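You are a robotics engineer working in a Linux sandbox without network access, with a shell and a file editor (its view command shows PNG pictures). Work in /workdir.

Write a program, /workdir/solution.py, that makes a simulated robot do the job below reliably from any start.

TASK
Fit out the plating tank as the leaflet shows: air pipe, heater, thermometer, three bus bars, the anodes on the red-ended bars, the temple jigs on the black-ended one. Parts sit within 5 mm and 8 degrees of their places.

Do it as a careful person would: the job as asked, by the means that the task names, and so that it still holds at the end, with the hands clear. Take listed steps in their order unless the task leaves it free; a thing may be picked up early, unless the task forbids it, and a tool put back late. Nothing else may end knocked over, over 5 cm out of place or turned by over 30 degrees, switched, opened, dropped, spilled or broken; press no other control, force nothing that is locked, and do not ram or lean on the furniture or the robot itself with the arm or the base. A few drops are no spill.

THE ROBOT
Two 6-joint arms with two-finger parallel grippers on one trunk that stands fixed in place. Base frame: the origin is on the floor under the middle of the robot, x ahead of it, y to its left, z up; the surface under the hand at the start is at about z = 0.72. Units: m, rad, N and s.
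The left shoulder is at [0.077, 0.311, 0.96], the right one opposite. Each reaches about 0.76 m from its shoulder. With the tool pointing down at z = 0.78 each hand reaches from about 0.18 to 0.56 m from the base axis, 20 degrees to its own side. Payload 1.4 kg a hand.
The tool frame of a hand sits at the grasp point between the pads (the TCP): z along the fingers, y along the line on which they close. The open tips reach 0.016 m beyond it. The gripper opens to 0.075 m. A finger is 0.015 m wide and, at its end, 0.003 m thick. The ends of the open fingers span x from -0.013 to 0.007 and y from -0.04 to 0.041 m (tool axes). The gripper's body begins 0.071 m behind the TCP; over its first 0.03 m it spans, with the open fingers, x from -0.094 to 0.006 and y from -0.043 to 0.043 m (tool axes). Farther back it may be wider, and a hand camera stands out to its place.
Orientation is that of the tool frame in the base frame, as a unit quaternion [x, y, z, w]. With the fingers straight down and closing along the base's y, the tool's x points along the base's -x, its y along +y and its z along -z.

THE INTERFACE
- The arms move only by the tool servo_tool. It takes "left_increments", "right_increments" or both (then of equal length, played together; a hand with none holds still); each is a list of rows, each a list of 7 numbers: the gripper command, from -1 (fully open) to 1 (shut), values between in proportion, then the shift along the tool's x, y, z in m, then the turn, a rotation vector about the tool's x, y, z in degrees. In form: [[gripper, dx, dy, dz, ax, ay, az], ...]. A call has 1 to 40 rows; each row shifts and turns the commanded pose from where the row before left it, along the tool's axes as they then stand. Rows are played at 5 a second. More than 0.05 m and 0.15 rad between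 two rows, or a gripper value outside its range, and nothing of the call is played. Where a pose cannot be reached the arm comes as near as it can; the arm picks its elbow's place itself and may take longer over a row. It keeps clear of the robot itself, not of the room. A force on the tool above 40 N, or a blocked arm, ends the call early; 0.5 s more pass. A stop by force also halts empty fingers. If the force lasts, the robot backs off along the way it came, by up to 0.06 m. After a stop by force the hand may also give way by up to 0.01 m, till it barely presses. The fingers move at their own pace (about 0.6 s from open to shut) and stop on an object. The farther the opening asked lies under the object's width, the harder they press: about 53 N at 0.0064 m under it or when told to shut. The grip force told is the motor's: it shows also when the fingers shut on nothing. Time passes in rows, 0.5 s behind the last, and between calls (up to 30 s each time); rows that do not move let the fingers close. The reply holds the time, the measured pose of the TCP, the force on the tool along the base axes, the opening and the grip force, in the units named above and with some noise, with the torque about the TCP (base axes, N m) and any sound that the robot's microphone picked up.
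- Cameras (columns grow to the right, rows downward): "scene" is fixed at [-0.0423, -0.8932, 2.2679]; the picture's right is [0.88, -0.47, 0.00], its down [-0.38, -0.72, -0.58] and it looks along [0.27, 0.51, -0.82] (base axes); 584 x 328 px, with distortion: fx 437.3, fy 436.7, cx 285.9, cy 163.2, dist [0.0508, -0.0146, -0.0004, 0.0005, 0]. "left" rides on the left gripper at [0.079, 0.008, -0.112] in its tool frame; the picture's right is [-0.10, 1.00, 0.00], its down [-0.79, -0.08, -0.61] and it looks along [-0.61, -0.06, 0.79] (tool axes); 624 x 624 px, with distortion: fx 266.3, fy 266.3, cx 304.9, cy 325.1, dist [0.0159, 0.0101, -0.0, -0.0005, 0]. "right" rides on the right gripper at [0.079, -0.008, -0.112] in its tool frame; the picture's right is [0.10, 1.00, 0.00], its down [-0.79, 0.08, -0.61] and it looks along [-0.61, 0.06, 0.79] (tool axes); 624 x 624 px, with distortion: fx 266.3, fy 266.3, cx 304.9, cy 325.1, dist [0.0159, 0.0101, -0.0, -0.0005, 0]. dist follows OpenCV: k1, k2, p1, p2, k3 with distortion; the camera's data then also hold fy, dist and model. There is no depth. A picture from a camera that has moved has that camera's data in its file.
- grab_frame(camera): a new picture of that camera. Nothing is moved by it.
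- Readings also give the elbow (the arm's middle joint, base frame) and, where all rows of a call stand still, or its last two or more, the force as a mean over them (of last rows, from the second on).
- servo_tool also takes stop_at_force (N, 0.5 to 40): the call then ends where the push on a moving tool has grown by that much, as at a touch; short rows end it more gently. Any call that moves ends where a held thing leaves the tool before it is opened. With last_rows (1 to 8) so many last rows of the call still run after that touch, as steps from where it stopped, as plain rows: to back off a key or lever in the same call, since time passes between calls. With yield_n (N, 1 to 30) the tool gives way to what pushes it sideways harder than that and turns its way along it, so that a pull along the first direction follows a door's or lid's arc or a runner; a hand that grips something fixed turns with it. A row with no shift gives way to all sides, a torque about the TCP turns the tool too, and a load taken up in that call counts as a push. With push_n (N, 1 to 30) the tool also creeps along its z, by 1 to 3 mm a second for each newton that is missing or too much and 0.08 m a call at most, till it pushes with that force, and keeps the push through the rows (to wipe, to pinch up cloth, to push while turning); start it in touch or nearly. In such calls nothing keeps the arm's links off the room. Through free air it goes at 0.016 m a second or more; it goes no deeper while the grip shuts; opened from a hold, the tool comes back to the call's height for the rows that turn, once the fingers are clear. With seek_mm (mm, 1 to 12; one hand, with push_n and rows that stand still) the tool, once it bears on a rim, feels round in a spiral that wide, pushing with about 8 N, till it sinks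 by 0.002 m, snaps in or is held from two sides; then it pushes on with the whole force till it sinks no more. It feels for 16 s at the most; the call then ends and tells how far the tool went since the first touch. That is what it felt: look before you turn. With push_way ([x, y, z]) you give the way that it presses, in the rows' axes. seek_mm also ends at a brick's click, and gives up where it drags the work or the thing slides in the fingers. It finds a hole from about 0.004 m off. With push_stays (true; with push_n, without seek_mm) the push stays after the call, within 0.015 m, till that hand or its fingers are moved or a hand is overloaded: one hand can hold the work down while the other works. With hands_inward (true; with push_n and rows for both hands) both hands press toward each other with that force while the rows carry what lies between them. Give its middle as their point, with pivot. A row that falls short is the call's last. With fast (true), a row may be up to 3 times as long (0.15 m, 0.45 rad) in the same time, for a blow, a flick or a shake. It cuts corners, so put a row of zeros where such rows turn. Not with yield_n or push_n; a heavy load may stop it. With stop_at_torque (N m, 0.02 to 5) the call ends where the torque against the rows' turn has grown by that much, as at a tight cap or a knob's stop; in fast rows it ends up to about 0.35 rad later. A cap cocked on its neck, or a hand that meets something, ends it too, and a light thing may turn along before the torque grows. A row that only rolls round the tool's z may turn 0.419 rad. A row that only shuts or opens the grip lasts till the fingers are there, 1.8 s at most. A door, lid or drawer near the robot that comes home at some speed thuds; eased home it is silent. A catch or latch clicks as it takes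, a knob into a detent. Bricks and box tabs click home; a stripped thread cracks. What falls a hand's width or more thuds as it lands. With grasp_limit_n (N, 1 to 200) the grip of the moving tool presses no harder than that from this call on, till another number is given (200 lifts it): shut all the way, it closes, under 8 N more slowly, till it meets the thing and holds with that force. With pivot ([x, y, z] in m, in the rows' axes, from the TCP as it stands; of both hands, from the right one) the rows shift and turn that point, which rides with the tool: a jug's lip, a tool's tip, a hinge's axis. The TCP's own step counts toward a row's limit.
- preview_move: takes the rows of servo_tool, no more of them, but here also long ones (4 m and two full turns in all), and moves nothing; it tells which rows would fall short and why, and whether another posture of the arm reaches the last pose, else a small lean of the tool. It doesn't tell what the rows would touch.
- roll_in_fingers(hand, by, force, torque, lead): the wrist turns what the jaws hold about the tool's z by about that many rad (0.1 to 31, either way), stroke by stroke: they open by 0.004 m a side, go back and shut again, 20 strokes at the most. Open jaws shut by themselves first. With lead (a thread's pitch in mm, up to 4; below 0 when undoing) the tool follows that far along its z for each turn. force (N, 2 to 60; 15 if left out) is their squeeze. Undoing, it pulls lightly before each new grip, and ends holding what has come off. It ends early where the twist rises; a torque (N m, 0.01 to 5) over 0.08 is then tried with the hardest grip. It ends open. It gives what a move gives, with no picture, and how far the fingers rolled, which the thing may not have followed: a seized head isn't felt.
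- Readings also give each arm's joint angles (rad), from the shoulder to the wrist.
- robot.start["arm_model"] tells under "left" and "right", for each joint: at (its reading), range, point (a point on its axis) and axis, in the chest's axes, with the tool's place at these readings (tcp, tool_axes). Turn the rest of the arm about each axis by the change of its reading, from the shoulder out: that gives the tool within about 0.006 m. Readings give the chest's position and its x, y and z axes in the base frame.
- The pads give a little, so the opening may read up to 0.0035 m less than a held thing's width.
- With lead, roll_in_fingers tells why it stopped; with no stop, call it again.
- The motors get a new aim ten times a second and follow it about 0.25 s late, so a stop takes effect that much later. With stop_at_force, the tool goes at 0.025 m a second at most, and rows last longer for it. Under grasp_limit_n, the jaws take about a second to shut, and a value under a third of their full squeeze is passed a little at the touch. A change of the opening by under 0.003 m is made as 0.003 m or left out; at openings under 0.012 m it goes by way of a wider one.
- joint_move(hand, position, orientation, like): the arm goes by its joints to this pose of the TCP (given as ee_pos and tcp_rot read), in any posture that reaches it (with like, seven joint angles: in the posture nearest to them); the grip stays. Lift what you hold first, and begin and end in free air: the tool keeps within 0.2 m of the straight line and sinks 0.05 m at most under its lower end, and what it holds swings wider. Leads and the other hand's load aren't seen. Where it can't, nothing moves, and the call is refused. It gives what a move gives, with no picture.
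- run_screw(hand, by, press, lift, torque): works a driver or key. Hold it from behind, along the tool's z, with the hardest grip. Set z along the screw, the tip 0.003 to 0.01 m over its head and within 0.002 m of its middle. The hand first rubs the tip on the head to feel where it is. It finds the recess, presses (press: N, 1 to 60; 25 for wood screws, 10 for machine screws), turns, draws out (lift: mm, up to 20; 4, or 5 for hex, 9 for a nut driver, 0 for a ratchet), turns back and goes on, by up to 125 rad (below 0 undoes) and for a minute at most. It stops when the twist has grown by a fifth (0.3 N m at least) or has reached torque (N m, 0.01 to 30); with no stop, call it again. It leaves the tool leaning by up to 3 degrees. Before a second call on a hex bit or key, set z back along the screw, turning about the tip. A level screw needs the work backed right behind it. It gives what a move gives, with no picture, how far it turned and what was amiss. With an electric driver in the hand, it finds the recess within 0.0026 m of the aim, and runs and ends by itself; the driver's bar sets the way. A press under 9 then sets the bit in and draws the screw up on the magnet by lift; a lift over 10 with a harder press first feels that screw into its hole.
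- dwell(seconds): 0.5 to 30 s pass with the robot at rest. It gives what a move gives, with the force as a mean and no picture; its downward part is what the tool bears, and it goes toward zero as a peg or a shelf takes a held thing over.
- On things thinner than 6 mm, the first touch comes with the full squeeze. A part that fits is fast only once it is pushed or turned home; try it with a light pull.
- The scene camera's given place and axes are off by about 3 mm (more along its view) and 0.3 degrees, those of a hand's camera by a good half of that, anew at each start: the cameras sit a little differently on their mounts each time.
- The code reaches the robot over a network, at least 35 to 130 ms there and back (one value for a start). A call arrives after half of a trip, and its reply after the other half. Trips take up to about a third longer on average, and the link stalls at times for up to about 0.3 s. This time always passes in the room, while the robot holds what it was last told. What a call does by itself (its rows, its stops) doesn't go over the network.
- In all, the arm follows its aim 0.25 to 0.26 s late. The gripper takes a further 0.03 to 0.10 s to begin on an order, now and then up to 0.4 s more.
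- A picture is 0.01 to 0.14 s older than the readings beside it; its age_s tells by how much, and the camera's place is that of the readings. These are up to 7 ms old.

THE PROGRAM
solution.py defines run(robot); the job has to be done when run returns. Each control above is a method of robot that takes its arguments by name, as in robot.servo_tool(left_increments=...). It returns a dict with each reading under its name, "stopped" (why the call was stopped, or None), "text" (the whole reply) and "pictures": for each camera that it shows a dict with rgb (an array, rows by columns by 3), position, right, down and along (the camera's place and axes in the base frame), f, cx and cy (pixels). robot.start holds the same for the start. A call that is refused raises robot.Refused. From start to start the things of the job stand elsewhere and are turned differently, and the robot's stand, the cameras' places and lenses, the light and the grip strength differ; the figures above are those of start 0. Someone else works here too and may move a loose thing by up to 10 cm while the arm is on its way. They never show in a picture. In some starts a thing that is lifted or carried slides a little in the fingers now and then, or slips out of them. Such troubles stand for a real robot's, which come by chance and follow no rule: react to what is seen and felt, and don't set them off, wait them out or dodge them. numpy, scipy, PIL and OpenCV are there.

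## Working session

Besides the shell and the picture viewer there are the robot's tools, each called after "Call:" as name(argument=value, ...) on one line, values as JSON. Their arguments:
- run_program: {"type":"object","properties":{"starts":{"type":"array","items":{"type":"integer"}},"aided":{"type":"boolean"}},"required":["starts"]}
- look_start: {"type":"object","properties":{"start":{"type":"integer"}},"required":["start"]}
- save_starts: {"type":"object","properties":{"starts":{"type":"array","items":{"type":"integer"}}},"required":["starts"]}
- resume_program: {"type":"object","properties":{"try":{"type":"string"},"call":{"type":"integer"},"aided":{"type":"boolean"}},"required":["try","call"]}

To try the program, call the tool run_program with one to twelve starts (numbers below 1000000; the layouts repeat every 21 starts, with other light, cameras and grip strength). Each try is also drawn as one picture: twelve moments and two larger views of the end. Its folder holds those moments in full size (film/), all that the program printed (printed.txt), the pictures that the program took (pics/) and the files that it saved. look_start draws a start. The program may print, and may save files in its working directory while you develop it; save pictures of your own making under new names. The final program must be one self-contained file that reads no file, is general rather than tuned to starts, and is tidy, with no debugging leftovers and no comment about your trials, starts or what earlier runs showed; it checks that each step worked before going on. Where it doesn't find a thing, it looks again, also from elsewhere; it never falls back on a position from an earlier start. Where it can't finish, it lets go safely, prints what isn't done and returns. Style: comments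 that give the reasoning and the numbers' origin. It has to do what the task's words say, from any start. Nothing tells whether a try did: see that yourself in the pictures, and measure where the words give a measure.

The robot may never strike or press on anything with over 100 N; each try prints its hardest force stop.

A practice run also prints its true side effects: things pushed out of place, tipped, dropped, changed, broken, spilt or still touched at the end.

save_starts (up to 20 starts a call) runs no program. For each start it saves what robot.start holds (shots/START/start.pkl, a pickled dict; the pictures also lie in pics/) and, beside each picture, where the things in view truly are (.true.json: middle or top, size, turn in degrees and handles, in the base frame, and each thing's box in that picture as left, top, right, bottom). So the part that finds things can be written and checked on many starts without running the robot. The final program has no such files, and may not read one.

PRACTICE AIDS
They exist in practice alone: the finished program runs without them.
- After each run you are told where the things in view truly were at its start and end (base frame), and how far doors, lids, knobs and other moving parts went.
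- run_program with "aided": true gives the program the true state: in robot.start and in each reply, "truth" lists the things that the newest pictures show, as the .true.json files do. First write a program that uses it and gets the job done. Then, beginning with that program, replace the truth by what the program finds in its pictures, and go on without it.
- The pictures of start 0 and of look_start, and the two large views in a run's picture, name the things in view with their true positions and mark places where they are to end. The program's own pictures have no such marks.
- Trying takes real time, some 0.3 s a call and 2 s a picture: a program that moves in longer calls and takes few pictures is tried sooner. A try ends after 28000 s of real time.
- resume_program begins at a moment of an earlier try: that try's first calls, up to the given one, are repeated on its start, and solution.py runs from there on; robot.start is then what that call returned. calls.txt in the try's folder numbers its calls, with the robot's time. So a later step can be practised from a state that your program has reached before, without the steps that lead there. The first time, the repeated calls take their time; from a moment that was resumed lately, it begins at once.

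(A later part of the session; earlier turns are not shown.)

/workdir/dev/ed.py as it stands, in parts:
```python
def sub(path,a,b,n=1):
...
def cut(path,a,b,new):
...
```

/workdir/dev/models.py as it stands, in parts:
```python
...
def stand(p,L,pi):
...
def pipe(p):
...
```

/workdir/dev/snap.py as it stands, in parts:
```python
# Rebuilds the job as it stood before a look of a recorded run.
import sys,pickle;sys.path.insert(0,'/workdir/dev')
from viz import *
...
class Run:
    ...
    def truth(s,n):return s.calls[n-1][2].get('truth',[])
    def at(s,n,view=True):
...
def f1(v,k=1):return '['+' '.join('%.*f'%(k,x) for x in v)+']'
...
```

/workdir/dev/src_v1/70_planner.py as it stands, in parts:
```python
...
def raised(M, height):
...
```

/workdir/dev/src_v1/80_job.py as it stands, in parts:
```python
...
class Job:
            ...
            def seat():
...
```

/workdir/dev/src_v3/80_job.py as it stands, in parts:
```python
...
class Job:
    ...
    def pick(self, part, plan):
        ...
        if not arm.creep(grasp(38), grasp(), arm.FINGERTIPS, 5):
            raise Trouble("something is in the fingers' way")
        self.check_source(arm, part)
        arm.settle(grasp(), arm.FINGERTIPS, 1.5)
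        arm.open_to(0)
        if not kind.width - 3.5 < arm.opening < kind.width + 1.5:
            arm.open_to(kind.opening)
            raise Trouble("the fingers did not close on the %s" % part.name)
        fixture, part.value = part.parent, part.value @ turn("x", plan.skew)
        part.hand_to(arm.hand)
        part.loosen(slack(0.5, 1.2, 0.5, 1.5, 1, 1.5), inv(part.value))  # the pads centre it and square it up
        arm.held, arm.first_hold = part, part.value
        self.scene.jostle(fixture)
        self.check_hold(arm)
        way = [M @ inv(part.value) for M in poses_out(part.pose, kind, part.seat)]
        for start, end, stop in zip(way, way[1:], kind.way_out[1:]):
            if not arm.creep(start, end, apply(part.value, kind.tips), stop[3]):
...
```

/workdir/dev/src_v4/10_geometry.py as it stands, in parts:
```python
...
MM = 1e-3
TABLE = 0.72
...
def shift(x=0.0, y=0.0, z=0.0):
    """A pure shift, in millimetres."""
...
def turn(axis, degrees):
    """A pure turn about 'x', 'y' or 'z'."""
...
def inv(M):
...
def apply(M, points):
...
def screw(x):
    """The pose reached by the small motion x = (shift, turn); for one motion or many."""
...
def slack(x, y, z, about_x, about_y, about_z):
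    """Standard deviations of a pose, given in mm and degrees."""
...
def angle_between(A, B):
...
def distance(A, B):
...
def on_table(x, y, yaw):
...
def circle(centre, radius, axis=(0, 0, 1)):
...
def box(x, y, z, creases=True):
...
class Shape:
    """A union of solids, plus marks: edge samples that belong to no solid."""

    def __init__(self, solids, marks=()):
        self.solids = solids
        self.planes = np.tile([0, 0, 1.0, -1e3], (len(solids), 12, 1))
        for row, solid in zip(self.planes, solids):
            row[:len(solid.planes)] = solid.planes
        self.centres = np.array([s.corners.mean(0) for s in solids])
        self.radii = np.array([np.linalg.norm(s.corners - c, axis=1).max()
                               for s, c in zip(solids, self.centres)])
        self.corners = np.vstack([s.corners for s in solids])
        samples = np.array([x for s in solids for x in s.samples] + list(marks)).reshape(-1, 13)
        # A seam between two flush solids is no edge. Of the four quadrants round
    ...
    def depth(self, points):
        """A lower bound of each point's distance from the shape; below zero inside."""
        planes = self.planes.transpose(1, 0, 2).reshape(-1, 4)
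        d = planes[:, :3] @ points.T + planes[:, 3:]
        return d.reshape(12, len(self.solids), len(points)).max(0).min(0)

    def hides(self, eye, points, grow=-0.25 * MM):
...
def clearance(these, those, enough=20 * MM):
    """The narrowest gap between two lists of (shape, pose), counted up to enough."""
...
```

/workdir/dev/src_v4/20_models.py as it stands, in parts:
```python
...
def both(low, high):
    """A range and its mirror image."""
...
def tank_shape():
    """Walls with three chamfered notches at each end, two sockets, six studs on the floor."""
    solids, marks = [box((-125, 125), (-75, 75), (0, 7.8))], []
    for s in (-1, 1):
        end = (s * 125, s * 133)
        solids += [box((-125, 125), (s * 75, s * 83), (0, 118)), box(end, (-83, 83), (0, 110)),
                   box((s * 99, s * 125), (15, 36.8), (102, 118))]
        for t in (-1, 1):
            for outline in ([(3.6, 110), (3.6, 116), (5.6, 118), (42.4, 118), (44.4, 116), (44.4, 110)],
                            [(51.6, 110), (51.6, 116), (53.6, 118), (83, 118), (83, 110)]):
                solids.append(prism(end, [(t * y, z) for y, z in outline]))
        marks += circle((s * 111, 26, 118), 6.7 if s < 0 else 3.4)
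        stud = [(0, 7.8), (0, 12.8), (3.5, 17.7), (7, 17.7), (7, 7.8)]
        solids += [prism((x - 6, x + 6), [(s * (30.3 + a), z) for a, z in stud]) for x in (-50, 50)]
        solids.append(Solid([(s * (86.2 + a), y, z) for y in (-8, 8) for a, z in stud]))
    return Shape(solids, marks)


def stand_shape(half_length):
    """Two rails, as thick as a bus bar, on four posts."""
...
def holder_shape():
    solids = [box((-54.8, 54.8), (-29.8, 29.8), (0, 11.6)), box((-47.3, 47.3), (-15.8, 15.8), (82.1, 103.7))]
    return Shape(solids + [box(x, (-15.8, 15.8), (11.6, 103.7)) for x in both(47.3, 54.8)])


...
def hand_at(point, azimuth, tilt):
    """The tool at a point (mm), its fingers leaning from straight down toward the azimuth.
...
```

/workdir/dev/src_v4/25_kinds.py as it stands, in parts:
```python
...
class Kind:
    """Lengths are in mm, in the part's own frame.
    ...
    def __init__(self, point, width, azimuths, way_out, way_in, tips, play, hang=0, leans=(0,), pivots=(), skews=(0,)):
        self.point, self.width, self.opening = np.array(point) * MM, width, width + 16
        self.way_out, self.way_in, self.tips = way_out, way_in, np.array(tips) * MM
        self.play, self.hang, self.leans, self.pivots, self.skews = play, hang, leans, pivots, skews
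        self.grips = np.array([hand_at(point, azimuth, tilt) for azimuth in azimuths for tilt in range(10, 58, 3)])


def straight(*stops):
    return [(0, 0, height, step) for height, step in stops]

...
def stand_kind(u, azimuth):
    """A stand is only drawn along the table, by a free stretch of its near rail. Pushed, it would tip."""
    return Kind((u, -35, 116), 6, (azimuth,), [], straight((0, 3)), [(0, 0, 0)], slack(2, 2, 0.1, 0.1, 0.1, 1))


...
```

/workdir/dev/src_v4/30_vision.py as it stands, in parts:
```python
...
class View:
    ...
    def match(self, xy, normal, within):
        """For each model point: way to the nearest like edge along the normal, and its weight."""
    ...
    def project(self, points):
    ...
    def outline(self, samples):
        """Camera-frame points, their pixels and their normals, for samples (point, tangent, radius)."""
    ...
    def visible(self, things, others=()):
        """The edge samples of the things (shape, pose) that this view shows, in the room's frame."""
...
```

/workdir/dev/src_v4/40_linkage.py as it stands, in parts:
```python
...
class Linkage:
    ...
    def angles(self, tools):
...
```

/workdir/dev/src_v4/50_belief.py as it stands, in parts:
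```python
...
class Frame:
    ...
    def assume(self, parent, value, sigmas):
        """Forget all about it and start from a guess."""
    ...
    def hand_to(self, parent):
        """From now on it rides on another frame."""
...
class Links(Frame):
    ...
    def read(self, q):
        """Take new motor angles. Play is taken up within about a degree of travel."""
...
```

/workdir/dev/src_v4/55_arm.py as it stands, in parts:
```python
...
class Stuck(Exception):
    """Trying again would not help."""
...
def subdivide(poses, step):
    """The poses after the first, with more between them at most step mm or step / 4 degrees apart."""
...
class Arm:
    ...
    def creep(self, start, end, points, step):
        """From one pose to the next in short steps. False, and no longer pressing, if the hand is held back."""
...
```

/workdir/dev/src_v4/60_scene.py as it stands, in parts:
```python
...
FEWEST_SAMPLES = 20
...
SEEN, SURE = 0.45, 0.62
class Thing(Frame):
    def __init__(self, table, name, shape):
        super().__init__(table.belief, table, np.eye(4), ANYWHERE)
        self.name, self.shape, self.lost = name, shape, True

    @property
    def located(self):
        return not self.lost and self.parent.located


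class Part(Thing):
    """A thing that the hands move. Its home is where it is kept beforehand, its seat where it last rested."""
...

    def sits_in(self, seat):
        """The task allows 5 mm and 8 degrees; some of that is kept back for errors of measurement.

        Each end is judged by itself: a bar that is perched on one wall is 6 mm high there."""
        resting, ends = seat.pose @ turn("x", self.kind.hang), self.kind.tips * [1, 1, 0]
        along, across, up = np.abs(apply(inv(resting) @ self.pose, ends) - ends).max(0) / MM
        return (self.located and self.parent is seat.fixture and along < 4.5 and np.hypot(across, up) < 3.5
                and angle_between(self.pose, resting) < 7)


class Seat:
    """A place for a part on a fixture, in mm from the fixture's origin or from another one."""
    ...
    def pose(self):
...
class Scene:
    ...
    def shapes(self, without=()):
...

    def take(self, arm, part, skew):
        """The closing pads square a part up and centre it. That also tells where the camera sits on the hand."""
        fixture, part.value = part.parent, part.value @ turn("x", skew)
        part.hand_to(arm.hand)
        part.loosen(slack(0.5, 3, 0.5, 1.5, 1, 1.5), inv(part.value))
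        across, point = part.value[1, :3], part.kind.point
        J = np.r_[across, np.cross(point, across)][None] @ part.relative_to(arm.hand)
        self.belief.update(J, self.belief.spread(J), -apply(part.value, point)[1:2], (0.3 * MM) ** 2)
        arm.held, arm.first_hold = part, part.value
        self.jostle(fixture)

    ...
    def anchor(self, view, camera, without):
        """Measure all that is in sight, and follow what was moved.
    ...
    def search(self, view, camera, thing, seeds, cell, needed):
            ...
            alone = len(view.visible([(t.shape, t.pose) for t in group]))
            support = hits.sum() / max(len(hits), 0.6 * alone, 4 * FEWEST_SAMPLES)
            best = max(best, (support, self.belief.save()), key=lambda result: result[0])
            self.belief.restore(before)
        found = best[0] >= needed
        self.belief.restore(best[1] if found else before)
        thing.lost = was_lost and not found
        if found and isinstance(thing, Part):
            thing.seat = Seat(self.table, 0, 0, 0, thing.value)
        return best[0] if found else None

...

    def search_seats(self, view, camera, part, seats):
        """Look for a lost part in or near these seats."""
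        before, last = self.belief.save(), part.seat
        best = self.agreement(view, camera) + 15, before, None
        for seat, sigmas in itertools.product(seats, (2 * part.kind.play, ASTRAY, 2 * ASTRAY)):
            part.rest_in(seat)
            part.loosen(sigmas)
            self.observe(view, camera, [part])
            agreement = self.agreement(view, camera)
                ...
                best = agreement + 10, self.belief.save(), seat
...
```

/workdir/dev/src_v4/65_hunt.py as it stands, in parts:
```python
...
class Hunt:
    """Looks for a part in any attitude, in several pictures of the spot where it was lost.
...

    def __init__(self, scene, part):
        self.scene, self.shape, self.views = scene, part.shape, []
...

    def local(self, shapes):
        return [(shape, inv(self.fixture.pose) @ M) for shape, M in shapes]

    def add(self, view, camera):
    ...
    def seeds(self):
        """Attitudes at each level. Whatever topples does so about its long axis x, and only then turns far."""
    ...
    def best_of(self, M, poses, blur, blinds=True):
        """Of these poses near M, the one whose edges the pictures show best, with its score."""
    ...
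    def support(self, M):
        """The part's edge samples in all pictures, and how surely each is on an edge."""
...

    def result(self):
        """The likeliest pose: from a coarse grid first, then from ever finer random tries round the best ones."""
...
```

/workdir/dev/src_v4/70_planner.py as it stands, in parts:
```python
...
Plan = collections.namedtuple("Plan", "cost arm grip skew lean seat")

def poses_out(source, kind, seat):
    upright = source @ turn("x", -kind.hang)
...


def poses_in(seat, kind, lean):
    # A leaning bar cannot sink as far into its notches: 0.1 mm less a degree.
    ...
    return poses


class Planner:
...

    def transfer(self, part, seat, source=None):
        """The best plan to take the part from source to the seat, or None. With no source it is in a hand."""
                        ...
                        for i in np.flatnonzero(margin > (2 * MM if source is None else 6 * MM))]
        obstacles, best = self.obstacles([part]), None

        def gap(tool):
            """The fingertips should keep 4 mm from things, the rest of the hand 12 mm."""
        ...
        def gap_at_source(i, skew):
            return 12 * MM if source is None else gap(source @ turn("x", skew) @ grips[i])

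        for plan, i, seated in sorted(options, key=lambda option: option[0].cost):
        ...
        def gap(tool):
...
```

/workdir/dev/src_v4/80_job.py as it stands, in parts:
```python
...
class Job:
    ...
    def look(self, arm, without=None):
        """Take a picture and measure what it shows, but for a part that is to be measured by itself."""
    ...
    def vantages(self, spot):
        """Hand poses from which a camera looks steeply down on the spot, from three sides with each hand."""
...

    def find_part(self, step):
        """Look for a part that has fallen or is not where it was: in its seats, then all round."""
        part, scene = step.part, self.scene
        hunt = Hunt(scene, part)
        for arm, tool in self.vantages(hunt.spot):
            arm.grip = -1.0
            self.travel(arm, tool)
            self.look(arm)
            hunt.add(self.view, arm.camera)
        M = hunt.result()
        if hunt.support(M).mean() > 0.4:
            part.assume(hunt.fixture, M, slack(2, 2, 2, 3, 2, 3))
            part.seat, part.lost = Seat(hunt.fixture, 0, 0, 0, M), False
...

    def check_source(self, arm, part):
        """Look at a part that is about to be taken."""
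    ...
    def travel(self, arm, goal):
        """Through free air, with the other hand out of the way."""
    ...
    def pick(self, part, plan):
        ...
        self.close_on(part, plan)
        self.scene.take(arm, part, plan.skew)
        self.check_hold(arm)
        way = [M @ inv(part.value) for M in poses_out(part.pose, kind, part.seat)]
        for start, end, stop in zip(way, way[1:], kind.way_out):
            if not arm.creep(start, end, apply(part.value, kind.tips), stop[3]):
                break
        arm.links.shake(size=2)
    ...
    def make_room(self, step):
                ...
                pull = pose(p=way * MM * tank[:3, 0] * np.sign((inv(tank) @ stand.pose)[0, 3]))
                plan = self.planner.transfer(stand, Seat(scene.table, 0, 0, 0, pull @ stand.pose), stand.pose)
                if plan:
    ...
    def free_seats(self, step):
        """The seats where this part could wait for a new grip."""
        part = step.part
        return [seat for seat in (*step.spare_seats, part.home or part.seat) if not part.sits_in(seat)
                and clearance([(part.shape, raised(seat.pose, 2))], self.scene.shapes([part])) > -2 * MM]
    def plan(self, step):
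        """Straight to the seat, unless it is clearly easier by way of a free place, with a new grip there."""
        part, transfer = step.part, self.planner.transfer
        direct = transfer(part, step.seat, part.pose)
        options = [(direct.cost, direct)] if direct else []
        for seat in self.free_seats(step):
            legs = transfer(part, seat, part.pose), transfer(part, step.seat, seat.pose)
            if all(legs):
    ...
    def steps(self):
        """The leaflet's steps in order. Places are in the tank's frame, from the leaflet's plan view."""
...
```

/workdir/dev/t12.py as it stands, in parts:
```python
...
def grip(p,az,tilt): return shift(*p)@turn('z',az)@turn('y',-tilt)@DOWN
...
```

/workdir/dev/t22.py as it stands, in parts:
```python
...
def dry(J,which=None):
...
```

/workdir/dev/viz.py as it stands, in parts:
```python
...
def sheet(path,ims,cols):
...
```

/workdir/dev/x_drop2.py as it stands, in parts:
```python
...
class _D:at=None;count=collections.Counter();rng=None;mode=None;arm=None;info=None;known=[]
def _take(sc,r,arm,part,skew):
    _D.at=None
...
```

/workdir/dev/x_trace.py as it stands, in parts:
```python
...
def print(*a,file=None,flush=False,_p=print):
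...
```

```bash
cd /workdir; cat > /tmp/e.py <<'E'
import sys;sys.path.insert(0,'/workdir/dev')
from ed import *
sub('src/25_kinds.py','''        self.grips = np.array([hand_at(point, azimuth, tilt) for azimuth in azimuths for tilt in range(10, 58, 3)])
''','''        self.grips = np.array([hand_at(point, azimuth, tilt) for azimuth in azimuths for tilt in range(10, 58, 3)])
        # A part that has fallen may have to be taken at any tilt, off the pads' middle, or by the fingertips alone.
        steep = np.array([hand_at(point, azimuth, tilt) for azimuth in azimuths for tilt in range(-90, 91, 10)])
        self.odd_grips = np.vstack([steep @ shift(x, 0, z) for x in (0, -5, 5) for z in (0, -6, -11)])
''')
sub('src/25_kinds.py','''    return Kind((u, -35, 116), 6, (azimuth,), [], straight((0, 3)), [(0, 0, 0)], slack(2, 2, 0.1, 0.1, 0.1, 1))
''','''    kind = Kind((u, -35, 116), 6, (azimuth,), [], straight((0, 3)), [(0, 0, 0)], slack(2, 2, 0.1, 0.1, 0.1, 1))
    kind.grips = np.vstack([kind.grips, kind.grips @ turn("z", 180)])
    return kind
''')
cut('src/60_scene.py','\n    def search_seats',None,'')
sub('src/60_scene.py','''    def sits_in(self, seat):''','''    @property
    def astray(self):
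        """Whether it lies anyhow, rather than more or less in the seat where it last rested."""
        return distance(self.pose, self.seat.pose) > 8 * MM or angle_between(self.pose, self.seat.pose) > 15

    def sits_in(self, seat):''')
sub('src/60_scene.py','thing.seat = Seat(self.table','thing.seat = thing.home = Seat(self.table')
cut('src/70_planner.py','def poses_out','def poses_in','')
cut('src/70_planner.py','    def transfer','        obstacles, best = self','''    def escape(self, part):
        """A way out for a part that is astray: a sidestep, then up or along its own length to above the rims."""
        M, obstacles = part.pose, self.scene.shapes([part])
        rise = max(25 * MM, TABLE + 130 * MM - apply(M, part.shape.corners)[:, 2].min())
        ways = [(pose(p=side * MM * M[:3, 1] + (0, 0, 4 * MM)) @ M, pose(p=side * MM * M[:3, 1] + rise * along) @ M)
                for side in (0, -4, 4, -8, 8, -12, 12) for along in [np.eye(3)[2]] + [M[:3, 2]] * int(M[2, 2] > 0.7)]
        gaps = np.array([[clearance([(part.shape, P)], obstacles, 3 * MM) for P in [A] + subdivide([A, B], 6)]
                         for A, B in ways])
        best = np.argmax(gaps.mean(1) + gaps.min(1) - [0.1 * distance(A, M) for A, _ in ways])
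        # Holes are not modelled, so a rod may start inside something. But it must not lift what lies above it.
        if gaps[best].min() < min(0, clearance([(part.shape, M)], obstacles)) - 3 * MM:
            raise Stuck("the %s is caught under something" % part.name)
        return [M, *ways[best]]

    def way_out(self, part, source, skew=0):
        """The part's poses from a seat, or from where it is, into free air; and the step lengths between them."""
        if source is part and part.astray:
            return self.escape(part), (3, 6)
        kind, start = part.kind, source.pose @ turn("x", skew)
        outward = np.sign((part.seat if source is part else source).u)
        poses = [start @ turn("x", -kind.hang) @ shift(u * outward, v, height) for u, v, height, _ in kind.way_out]
        return [start] + poses, [stop[3] for stop in kind.way_out]

    def transfer(self, part, seat, source=None):
        """The best plan to take the part to the seat, or None. The source is as for way_out; with none it is in a hand."""
        kind, options = part.kind, []
        arms, grips, skews = self.scene.arms, kind.grips, kind.skews
        if source is None:
            arms, grips, skews = [arm for arm in arms if arm.held is part], inv(part.value)[None], (0,)
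        elif source is part and part.astray:
            grips, skews = kind.odd_grips, (0,)
        ways = {skew: self.way_out(part, source, skew)[0] if source else [] for skew in skews}
        # Prefer a hand that is near upright and has the part in the middle of its pads, ...
        oddness = (np.abs(np.degrees(np.arccos(-grips[:, 2, 2])) - 25) / 10
                   + np.linalg.norm(grips[:, :3, 3] - kind.point, axis=1) / (4 * MM))
        for arm, skew, lean in itertools.product(arms, skews, kind.leans):
            tools = np.array(ways[skew] + poses_in(seat, kind, lean))[:, None] @ grips
            margin = arm.links.margin(tools).min(0)
            wrist_yaw = np.degrees(np.abs(arm.linkage.angles(tools)[..., 4])).max(0)
            # ... straight on its arm and well inside its range.
            costs = oddness + wrist_yaw / 30 + (skew + lean) / 5 + ((0.035 - margin).clip(0) / 0.012) ** 2
            options += [(Plan(costs[i], arm, grips[i], skew, lean, seat), i, tools[-1, i])
                        for i in np.flatnonzero(margin > (6 * MM if source else 2 * MM))]
''')
sub('src/70_planner.py','''            return 12 * MM if source is None else gap(source @ turn("x", skew) @ grips[i])
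''','''            least = 12 * MM
            for height in (0, 30, 60, 100) if source else ():  # the hand comes straight down
                least = least > 0 and min(least, gap(raised(ways[skew][0] @ grips[i], height)))
            return least
''')
sub('src/60_scene.py','''    def take(self, arm, part, skew):''','''    def take(self, arm, part, plan):''')
sub('src/60_scene.py','part.value @ turn("x", skew)','part.value @ turn("x", plan.skew)')
sub('src/60_scene.py','part.value[1, :3], part.kind.point','part.value[1, :3], plan.grip[:3, 3]')
sub('src/80_job.py','self.scene.take(arm, part, plan.skew)','self.scene.take(arm, part, plan)')
sub('src/80_job.py','''        way = [M @ inv(part.value) for M in poses_out(part.pose, kind, part.seat)]
        for start, end, stop in zip(way, way[1:], kind.way_out):
            if not arm.creep(start, end, apply(part.value, kind.tips), stop[3]):
''','''        poses, steps = self.planner.way_out(part, part)
        way = [M @ inv(part.value) for M in poses]
        for start, end, step in zip(way, way[1:], steps):
            if not arm.creep(start, end, apply(part.value, kind.tips), step):
''')
sub('src/80_job.py','pull @ stand.pose), stand.pose)','pull @ stand.pose), stand)')
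sub('src/80_job.py','part.home or part.seat) if','part.home) if')
sub('src/80_job.py','direct = transfer(part, step.seat, part.pose)','direct = transfer(part, step.seat, part)')
sub('src/80_job.py','transfer(part, seat, part.pose), transfer(part, step.seat, seat.pose)','transfer(part, seat, part), transfer(part, step.seat, seat)')
cut('src/80_job.py','    def find_part','    def check_source','''    def find_part(self, step):
        """Look from several sides for a part that has fallen or is not where it was."""
        hunt = Hunt(self.scene, step.part, [step.seat, *self.free_seats(step)])
        for arm, tool in self.vantages(hunt.spot):
            arm.grip = -1.0
            self.travel(arm, tool)
            self.look(arm)
            hunt.add(self.view, arm.camera)
        if not (hunt.search(0.1) or hunt.search(0.22)):
            raise Stuck("the %s is not to be seen" % step.part.name)

''')
cut('src/65_hunt.py','    def __init__','    def local','''    def __init__(self, scene, part, seats):
        self.scene, self.part, self.shape, self.seats, self.views = scene, part, part.shape, seats, []
        self.spot = apply(part.pose, part.shape.centre)
        self.fixture = min(scene.fixtures, key=lambda f: f.shape.depth(apply(inv(f.pose), [self.spot]))[0])
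        self.last = inv(self.fixture.pose) @ part.pose
        self.random = np.random.default_rng(0)

''')
cut('src/65_hunt.py','    def result',None,'''    def likeliest(self, radius):
        """The best pose: from a coarse grid first, then from ever finer random tries round the best ones."""
        line = np.arange(-radius, radius, 7 * MM)
        shifts = np.array([pose(p=(x, y, 0)) for x in line for y in line if np.hypot(x, y) < radius])
        best = [self.best_of(M, shifts @ M, 4, False) for M in self.seeds()]
        middle, things = pose(p=self.shape.centre), self.local(self.scene.shapes())
        seated = [inv(self.fixture.pose) @ seat.pose @ turn("x", self.part.kind.hang) for seat in self.seats]

        def possible(M, size):  # holes are not modelled, so a part in its seat may well be inside something
            return (any(distance(M, seat) < 8 * MM for seat in seated)
                    or clearance([(self.shape, M)], things, 0) > -(3 + 2 * size) * MM)

        for keep, size in ((80, 4), (40, 3), (20, 2), (10, 1.3), (5, 0.8), (5, 0.5)):
            spread = size * MM * np.r_[1, 1, 1, np.ones(3) / self.shape.size]
            tries = middle @ screw(spread * self.random.normal(size=(800, 6))) @ inv(middle)
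            starts = [M for _, M in sorted(best, key=lambda b: -b[0]) if possible(M, size)][:keep] + seated
            best = [self.best_of(M, M @ tries, max(size, 1)) for M in starts]
        return max((M for _, M in best), key=lambda M: (self.support(M) - 0.35).sum())

    def search(self, radius):
        """Whether the part was found that near the spot. If so, the belief is told."""
        part, M = self.part, self.likeliest(radius)
        hits = self.support(M)
        if hits.sum() < SEEN * max(len(hits), 4 * FEWEST_SAMPLES):
            return False
        part.assume(self.fixture, M, slack(1.5, 1.5, 1.5, 2, 2, 2))
        part.seat, part.lost = min(self.seats, key=lambda seat: distance(seat.pose, part.pose)), False
        if not part.astray:
            part.hand_to(part.seat.fixture)
        return True
''')
E
python3 /tmp/e.py; sed -i 's/def _take(sc,r,arm,part,skew)/def _take(sc,r,arm,part,plan)/' dev/x_drop2.py; grep -n "free_seats" -A5 src/80_job.py | head -60; cat dev/t22.py; bash dev/build.sh
```

```text
68:        hunt = Hunt(self.scene, step.part, [step.seat, *self.free_seats(step)])
69-        for arm, tool in self.vantages(hunt.spot):
70-            arm.grip = -1.0
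71-            self.travel(arm, tool)
72-            self.look(arm)
73-            hunt.add(self.view, arm.camera)
--
226:    def free_seats(self, step):
227-        """The seats where this part could wait for a new grip."""
228-        part = step.part
229-        return [seat for seat in (*step.spare_seats, part.home) if not part.sits_in(seat)
230-                and clearance([(part.shape, raised(seat.pose, 2))], self.scene.shapes([part])) > -2 * MM]
231-
--
237:        for seat in self.free_seats(step):
238-            legs = transfer(part, seat, part), transfer(part, step.seat, seat)
239-            if all(legs):
240-                options.append((max(leg.cost for leg in legs) + 2, legs[0]))
241-        if not options:
242-            part.lost = True  # it may have been measured wrongly
--
248:        part, goals = step.part, [goal, *self.free_seats(step)]
249-        # A part that has slid toward the fingertips goes back for a new grip, if that is the shorter way.
250-        if distance(inv(part.value), inv(self.busy.first_hold)) > 6 * MM:
251-            if distance(part.pose, part.seat.pose) < distance(part.pose, goal.pose):
252-                goals.insert(0, part.seat)
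253-        for seat in goals:
# plans on all layouts, ideal world
import sys,time;sys.path.insert(0,'dev')
from lib import *;from layouts import *
class R:pass
def desc(p,part):
    z=p.grip[:3,2];k=part.kind
    m=p.arm.links.margin(np.array(poses_in(p.seat,k,p.lean)+poses_out(part.pose@turn('x',p.skew),k,part.seat))@p.grip)
    return '%s%d/%d%s m%d c%.1f'%(p.arm.side[0],np.degrees(np.arctan2(z[1],z[0]))%360+.5,np.degrees(np.arccos(-z[2]))+.5,'/L%d'%(p.lean+100*p.skew) if p.lean+p.skew else '',1e3*m.min(),p.cost)
def world(i):
    r=R();r.start=start(i);J=Job(r);S=J.scene;W=layout(i)
    for t,k in {S.tank:'tank',S.rest:'rest',S.anode_stand:'astand',S.jig_stand:'jstand',S.holder:'holder',S.pipe:'pipe'}.items():
        if k in W:t.value=W[k];t.lost=False
    S.pipe.seat=Seat(S.table,0,0,0,S.pipe.value)
    for b,s in zip(S.bars,(RED_BAR,RED_BAR,BLACK_BAR)):b.shape=s
    return J
def dry(J,which=None):
    out=[]
    for n,st in enumerate(J.steps()):
        o=[]
        if not st.part.located:o.append('?');st.part.rest_in(st.seat)
        if which and n not in which:st.part.rest_in(st.seat);continue
        while not st.part.sits_in(st.seat) and len(o)<4:
            try:p=J.plan(st)
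            except Trouble:o.append('NONE');st.part.rest_in(st.seat);break
            o.append(desc(p,st.part))
            if p.seat is not st.seat:
                d=J.planner.transfer(st.part,st.seat,st.part.pose)
                if d:o[-1]='(direct %s) '%desc(d,st.part)+o[-1]
            st.part.rest_in(p.seat)
        out.append(' + '.join(o))
    return ' | '.join(out)
if __name__=='__main__':
  which=eval(sys.argv[1])
  for i in map(int,sys.argv[2:]):
    t0=time.time();print(i,dry(world(i),which),'%.1fs'%(time.time()-t0),flush=True)
```

```bash
cd /workdir; cat > /tmp/e.py <<'E'
import sys;sys.path.insert(0,'/workdir/dev')
from ed import *
sub('src/80_job.py','self.scene.shapes([part])) > -2 * MM]','self.scene.shapes([part, seat.fixture])) > -2 * MM]')
cut('src/70_planner.py','        # Holes are not modelled, so a rod','    def way_out','''        # Holes are not modelled, so a rod may start inside something. But it must not lift what lies above it.
        return [M, *ways[best]], gaps[best].min() > min(0, clearance([(part.shape, M)], obstacles)) - 3 * MM

''')
sub('src/70_planner.py','to above the rims."""','to above the rims.\n\n        Returns the poses, and whether that way is free."""')
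sub('src/70_planner.py','return self.escape(part), (3, 6)','return self.escape(part)[0], (3, 6)')
sub('src/70_planner.py','''            grips, skews = kind.odd_grips, (0,)
''','''            if not self.escape(part)[1]:
                return None
            grips, skews = kind.odd_grips, (0,)
''')
sub('dev/t22.py',"poses_out(part.pose@turn('x',p.skew),k,part.seat)","J_.planner.way_out(part,part,p.skew)[0]")
sub('dev/t22.py',"def dry(J,which=None):\n","def dry(J,which=None):\n    global J_;J_=J\n")
sub('dev/t22.py',"st.seat,st.part.pose)","st.seat,st.part)")
sub('dev/t22.py',"S.pipe.seat=Seat","S.pipe.seat=S.pipe.home=Seat")
E
python3 /tmp/e.py; bash dev/build.sh; OMP_NUM_THREADS=1 python3 dev/t22.py "range(0,12)" 0 3 7 9 13 16
```

```text
0 r110/46 m28 c2.9 | l70/40 m41 c1.6 | r120/52 m35 c3.1 | r180/28/L20 m33 c5.1 | r180/28/L8 m29 c2.8 | r180/25 m35 c0.7 | l90/37 m37 c1.9 + r90/43 m33 c2.7 | l90/49/L4 m36 c4.1 | (direct l90/55 m36 c4.3) l90/37 m37 c1.9 + r90/37 m28 c2.2 | l90/37 m37 c1.9 | r90/37 m45 c2.0 | r90/49 m37 c3.4 0.7s
3 r110/46 m29 c2.9 | l70/43 m37 c2.0 | r120/49 m34 c2.8 | r180/25/L618 m28 c9.5 | r180/28/L6 m30 c2.4 | r180/25 m42 c0.7 | l90/40 m38 c2.2 + r90/40 m28 c2.7 | l90/52/L4 m35 c4.5 | (direct l90/55 m31 c4.3) l90/40 m38 c2.2 + r90/37 m30 c2.2 | l90/40 m33 c2.2 | r90/31 m28 c1.4 | r90/46 m28 c3.4 2.1s
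7 r110/49 m32 c3.1 | l80/52 m30 c3.4 | r120/46 m26 c3.7 | r180/28/L28 m28 c6.9 | r180/28/L18 m32 c4.6 | r180/25/L8 m31 c2.3 | l90/52 m30 c3.9 + r90/49 m28 c3.5 | l90/52 m30 c3.9 + r90/55/L4 m34 c5.3 | l90/52 m30 c3.9 + r90/40 m31 c2.3 | l90/52 m30 c3.9 | r90/40 m30 c2.0 | r90/52 m37 c3.5 0.7s
9 r90/46 m30 c2.9 | l70/40 m31 c2.0 | r110/46 m31 c2.7 | r180/28/L28 m31 c6.8 | r180/28/L16 m27 c4.7 | r180/25/L6 m28 c2.3 | l90/49 m32 c3.7 + r90/49 m35 c3.0 | (direct l90/55/L4 m20 c7.1) l90/49 m32 c3.7 + r90/49/L4 m32 c3.9 | l90/49 m32 c3.7 + r90/37 m42 c1.7 | l90/49 m32 c3.7 | r90/40 m38 c1.7 | r90/46 m36 c2.7 0.8s
13 r120/43 m38 c2.8 | l70/40 m28 c1.9 | r130/37 m36 c2.1 | r180/28/L16 m30 c5.6 | r180/28/L6 m33 c2.3 | r180/25 m47 c0.7 | l90/40 m32 c2.4 + r90/40 m34 c2.3 | l90/52/L4 m31 c4.5 | (direct l90/55/L4 m35 c5.2) l90/40 m32 c2.3 + r90/37 m45 c2.0 | l90/40 m32 c2.3 | ? | ? 1.0s
16 r120/43 m58 c2.8 | l60/43 m38 c2.3 | r110/40 m35 c1.8 | r180/28/L16 m29 c4.5 | r180/28/L6 m33 c2.4 | r180/25 m49 c0.8 | l90/46 m28 c3.5 + r90/40 m38 c2.2 | (direct l90/55/L4 m22 c6.7) l90/46 m28 c3.5 + r90/49 m38 c3.2 | l90/46 m28 c3.5 + r90/28 m33 c0.8 | l90/46 m28 c3.5 | r90/31 m39 c0.9 | r90/37 m28 c2.1 0.8s
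```

```bash
cd /workdir; cat > dev/t45.py <<'E'
# offline hunts: python3 dev/t45.py RUN [n...]
import sys,time,re;sys.path.insert(0,'/workdir/dev')
from snap import *
def hunts(name):
    L=open('/workdir/runs/%s/trace.txt'%name).read().split('\n');out=[]
    for i,l in enumerate(L):
        m=re.match(r'(\d+) HUNT (\d+)',l)
        if m:
            looks=[];fell=''
            for k in L[i+1:]:
                if re.match(r'\d+ (FOUND|FELL|GONE|SAY|PICK|HUNT|END)',k):
                    fell=next((x for x in L[i+1:i+60] if ' FELL ' in x),'');break
                q=re.match(r'\s+(\d+) LOOK',k)
                if q:looks.append(int(q[1]))
            out.append((int(m[1]),int(m[2]),looks,fell))
    return out
def build(R,idx,looks):
    hunt=None;T=[]
    for n in looks:
        j,arm=R.at(n);part=j.belief.frames[idx]
        if j.scene.pipe.home is None:j.scene.pipe.home=Seat(j.scene.table,0,0,0,on_table(.1,-.4,-90))
        step=[s for s in j.steps() if s.part is part][0]
        if hunt is None:hunt=Hunt(j.scene,part,[step.seat,*j.free_seats(step)])
        j.scene.anchor(j.view,arm.camera,(None,None));hunt.add(j.view,arm.camera);T+=R.truth(n)
    known=[apply(t.pose,t.shape.centre) for t in j.scene.things if t.located and t.name==part.name and t is not part]
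    T=[t for t in T if part.name in t['name'] and 'stand' not in t['name'] and 'holder' not in t['name'] and all(np.linalg.norm(k-t['centre'])>.008 for k in known)]
    return j,step,hunt,T
def picture(hunt,M,path='/workdir/v/a.png'):
    ims=[]
    for view,others in hunt.views:
        s=2;im=cv2.resize((255*(view.rgb[...,::-1]/255)**.6).astype(np.uint8),None,fx=s,fy=s,interpolation=cv2.INTER_CUBIC)
        smp=view.visible([(hunt.shape,M)],others)
        if len(smp):
            _,xy,n=view.outline(smp)
            for p,h in zip(xy,view.hits(smp)):cv2.circle(im,tuple(np.round(((p+.5)*s-.5)*16).astype(int)),14,(0,255,0) if h>.4 else (0,0,255),-1,cv2.LINE_AA,4)
        c=(view.project(apply(M,[hunt.shape.centre]))[0]*s).astype(int).clip(220,1248-220)
        ims.append(np.ascontiguousarray(im[c[1]-220:c[1]+220,c[0]-220:c[0]+220][::-1,::-1]))
    sheet(path,ims,3)
if __name__=='__main__':
  for name in sys.argv[1].split(','):
    R=Run(name);only=list(map(int,sys.argv[2:]))
    for n,idx,looks,fell in hunts(name):
        if only and n not in only or not looks:continue
        j,step,hunt,T=build(R,idx,looks);t0=time.time();M=hunt.likeliest(.1);h=hunt.support(M);part=step.part
        W=hunt.fixture.pose@M;c=apply(W,part.shape.centre-[0,0,.003*(part.name in('heater','thermometer'))])
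        t=min(T,key=lambda t:np.linalg.norm(c-t['centre'])) if T else None
        txt='%s %d %s views %d: sup %.2f/%d %.0fs at %s tilt %.0f'%(name,n,part.name,len(looks),h.mean(),len(h),time.time()-t0,f1(M[:3,3]/MM,0),np.degrees(np.arccos(M[2,2].clip(-1,1))))
        if t:txt+=' | err %s true tilt %d'%(f1((t['centre']-c)/MM,0),t['tilt'])
        if h.mean()>SEEN and hunt.search(.1) and not part.sits_in(step.seat):
            t0=time.time()
            try:
                p=j.plan(step);z=p.grip[:3,2];txt+=' | PLAN %s%s az %.0f tilt %.0f off %s c %.1f%s'%('astray ' if part.astray else '',p.arm.side[0],np.degrees(np.arctan2(z[1],z[0])),np.degrees(np.arccos(-z[2])),f1((p.grip[:3,3]-part.kind.point)/MM,0),p.cost,'' if p.seat is step.seat else ' via')
            except Trouble:txt+=' | NO PLAN'+('' if j.planner.escape(part)[1] else ' (caught)')
            txt+=' %.0fs'%(time.time()-t0)
        print(txt,flush=True)
        if only:picture(hunt,M)
E
export OMP_NUM_THREADS=1; (timeout 550 python3 dev/t45.py 024_start66,024_start70 > /tmp/a.txt 2>&1 &  timeout 550 python3 dev/t45.py 024_start76,024_start43 > /tmp/b.txt 2>&1; wait); cat /tmp/a.txt /tmp/b.txt
```

```text
024_start66 80 air pipe views 6: sup 0.71/2353 15s at [0 0 7] tilt 0 | err [1 -0 0] true tilt 0
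024_start66 152 heater views 6: sup 0.71/558 11s at [120 113 118] tilt 0 | err [0 0 0] true tilt 0
024_start66 222 thermometer views 6: sup 0.00/8 12s at [-501 -155 105] tilt 1 | err [167 -387 88] true tilt 20
024_start66 435 bus bar views 6: sup 0.78/2386 15s at [1 0 118] tilt 0 | err [1 0 0] true tilt 0
024_start66 506 bus bar views 6: sup 0.78/2627 16s at [2 -48 118] tilt 0 | err [1 1 -0] true tilt 0
024_start70 57 air pipe views 6: sup 0.70/1851 13s at [-0 0 7] tilt 0 | err [1 1 1] true tilt 0
024_start70 137 heater views 6: sup 0.72/530 10s at [136 89 117] tilt 0 | err [1 -1 1] true tilt 0
024_start70 224 thermometer views 3: sup 0.76/262 5s at [-119 77 117] tilt 1 | err [0 0 3] true tilt 0
024_start70 278 bus bar views 6: sup 0.36/1621 13s at [39 102 126] tilt 60 | err [-10 39 -116] true tilt 180
024_start70 371 bus bar views 6: sup 0.74/2646 14s at [-4 0 123] tilt 92 | err [2 1 -1] true tilt 90 | NO PLAN 2s
024_start70 449 bus bar views 6: sup 0.70/2618 14s at [-1 -48 118] tilt 0 | err [1 0 -0] true tilt 0
024_start76 66 air pipe views 6: sup 0.67/2304 15s at [-0 -1 7] tilt 0 | err [0 2 0] true tilt 0
024_start76 157 heater views 6: sup 0.69/526 10s at [-111 26 118] tilt 0 | err [-0 2 -0] true tilt 0
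024_start76 245 thermometer views 6: sup 0.74/537 11s at [-121 24 118] tilt 1 | err [-0 2 2] true tilt 0
024_start76 343 bus bar views 6: sup 0.75/2584 14s at [1 48 118] tilt 0 | err [0 1 -0] true tilt 0
024_start76 414 bus bar views 6: sup 0.74/2416 15s at [-2 -1 118] tilt 0 | err [-0 1 -0] true tilt 0
024_start76 485 bus bar views 6: sup 0.73/2646 14s at [-0 -48 118] tilt 0 | err [0 1 0] true tilt 0
024_start43 67 air pipe views 6: sup 0.65/2299 13s at [-1 0 7] tilt 0 | err [0 -0 1] true tilt 0
024_start43 157 heater views 6: sup 0.64/523 10s at [-110 27 118] tilt 0 | err [-0 -0 0] true tilt 0
024_start43 236 thermometer views 3: sup 0.76/259 5s at [112 27 117] tilt 1 | err [-2 -1 2] true tilt 0
024_start43 296 bus bar views 6: sup 0.57/2443 14s at [0 70 120] tilt 88 | err [-1 -1 1] true tilt 90 | NO PLAN 1s
024_start43 377 bus bar views 6: sup 0.70/2653 14s at [0 1 118] tilt 0 | err [-0 -1 1] true tilt 0
024_start43 439 bus bar views 6: sup 0.72/2487 13s at [1 -61 126] tilt 1 | err [0 -0 -0] true tilt 0 | PLAN astray r az 180 tilt 20 off [-3 0 7] c 3.3 1s
024_start43 508 bus bar views 6: sup 0.66/2540 12s at [-1 -48 118] tilt 1 | err [-0 -0 0] true tilt 0
```

```bash
cd /workdir; cat > /tmp/e.py <<'E'
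import sys;sys.path.insert(0,'/workdir/dev')
from ed import *
sub('src/10_geometry.py','''    """A union of solids, plus marks: edge samples that belong to no solid."""

    def __init__(self, solids, marks=()):
        self.solids = solids
''','''    """A union of solids, plus marks (edge samples that belong to no solid), less upright holes (x, y, radius)."""

    def __init__(self, solids, marks=(), holes=()):
        self.solids, self.holes = solids, np.array(holes) * MM
''')
sub('src/10_geometry.py','''        return d.reshape(12, len(self.solids), len(points)).max(0).min(0)
''','''        d = d.reshape(12, len(self.solids), len(points)).max(0).min(0)
        for x, y, radius in self.holes:
            d = np.maximum(d, radius - np.hypot(points[:, 0] - x, points[:, 1] - y))
        return d
''')
sub('src/20_models.py',"solids, marks = [box((-125, 125), (-75, 75), (0, 7.8))], []","solids, holes = [box((-125, 125), (-75, 75), (0, 7.8))], [(-111, 26, 6.7), (111, 26, 3.4)]")
sub('src/20_models.py',"        marks += circle((s * 111, 26, 118), 6.7 if s < 0 else 3.4)\n","")
sub('src/20_models.py',"    return Shape(solids, marks)\n\n\ndef stand_shape","    return Shape(solids, [mark for x, y, radius in holes for mark in circle((x, y, 118), radius)], holes)\n\n\ndef stand_shape")
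sub('src/20_models.py',"    return Shape(solids + [box(x, (-15.8, 15.8), (11.6, 103.7)) for x in both(47.3, 54.8)])","    solids += [box(x, (-15.8, 15.8), (11.6, 103.7)) for x in both(47.3, 54.8)]\n    return Shape(solids, holes=[(-25, 0, 6.7), (25, 0, 3.4)])")
sub('src/80_job.py','self.scene.shapes([part, seat.fixture])) > -2 * MM]','self.scene.shapes([part])) > -2 * MM]')
sub('src/70_planner.py','''        # Holes are not modelled, so a rod may start inside something. But it must not lift what lies above it.
''','''        # Errors may put the part a little inside what it leans on. But it must not lift what lies above it.
''')
cut('src/65_hunt.py','\n        def possible','        for keep','')
sub('src/65_hunt.py','''            starts = [M for _, M in sorted(best, key=lambda b: -b[0]) if possible(M, size)][:keep] + seated
            best = [self.best_of(M, M @ tries, max(size, 1)) for M in starts]
        return max((M for _, M in best), key=lambda M: (self.support(M) - 0.35).sum())''','''            possible = (M for _, M in sorted(best, key=lambda b: -b[0])
                        if clearance([(self.shape, M)], things, 0) > -(3 + 2 * size) * MM)
            best = [self.best_of(M, M @ tries, max(size, 1)) for M in [*itertools.islice(possible, keep), *seated]]
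        return max((M for _, M in best), key=lambda M: (self.support(M) - 0.35).sum())''')
E
python3 /tmp/e.py; bash dev/build.sh dev/rec.py dev/x_trace.py dev/x_run.py dev/x_drop2.py dev/x_hooks.py; export OMP_NUM_THREADS=1; python3 dev/t45.py 024_start66 152 222;  python3 dev/t22.py "range(0,12)" 0 3
```

```text
024_start66 152 heater views 6: sup 0.72/541 10s at [120 113 117] tilt 0 | err [0 0 1] true tilt 0
024_start66 222 thermometer views 6: sup 0.34/749 10s at [-126 45 196] tilt 12 | err [5 -2 -4] true tilt 19
0 r110/46 m28 c2.9 | l70/40 m41 c1.6 | r120/52 m35 c3.1 | r180/28/L20 m33 c5.1 | r180/28/L8 m29 c2.8 | r180/25 m35 c0.7 | l90/37 m37 c1.9 + r90/43 m33 c2.7 | l90/49/L4 m36 c4.1 | (direct l90/55 m36 c4.3) l90/37 m37 c1.9 + r90/37 m28 c2.2 | l90/37 m37 c1.9 | r90/37 m45 c2.0 | r90/49 m37 c3.4 0.7s
3 r110/46 m29 c2.9 | l70/43 m37 c2.0 | r120/49 m34 c2.8 | r180/25/L618 m28 c9.5 | r180/28/L6 m30 c2.4 | r180/25 m42 c0.7 | l90/40 m38 c2.2 + r90/40 m28 c2.7 | l90/52/L4 m35 c4.5 | (direct l90/55 m31 c4.3) l90/40 m38 c2.2 + r90/37 m30 c2.2 | l90/40 m33 c2.2 | r90/31 m28 c1.4 | r90/46 m28 c3.4 2.1s
```

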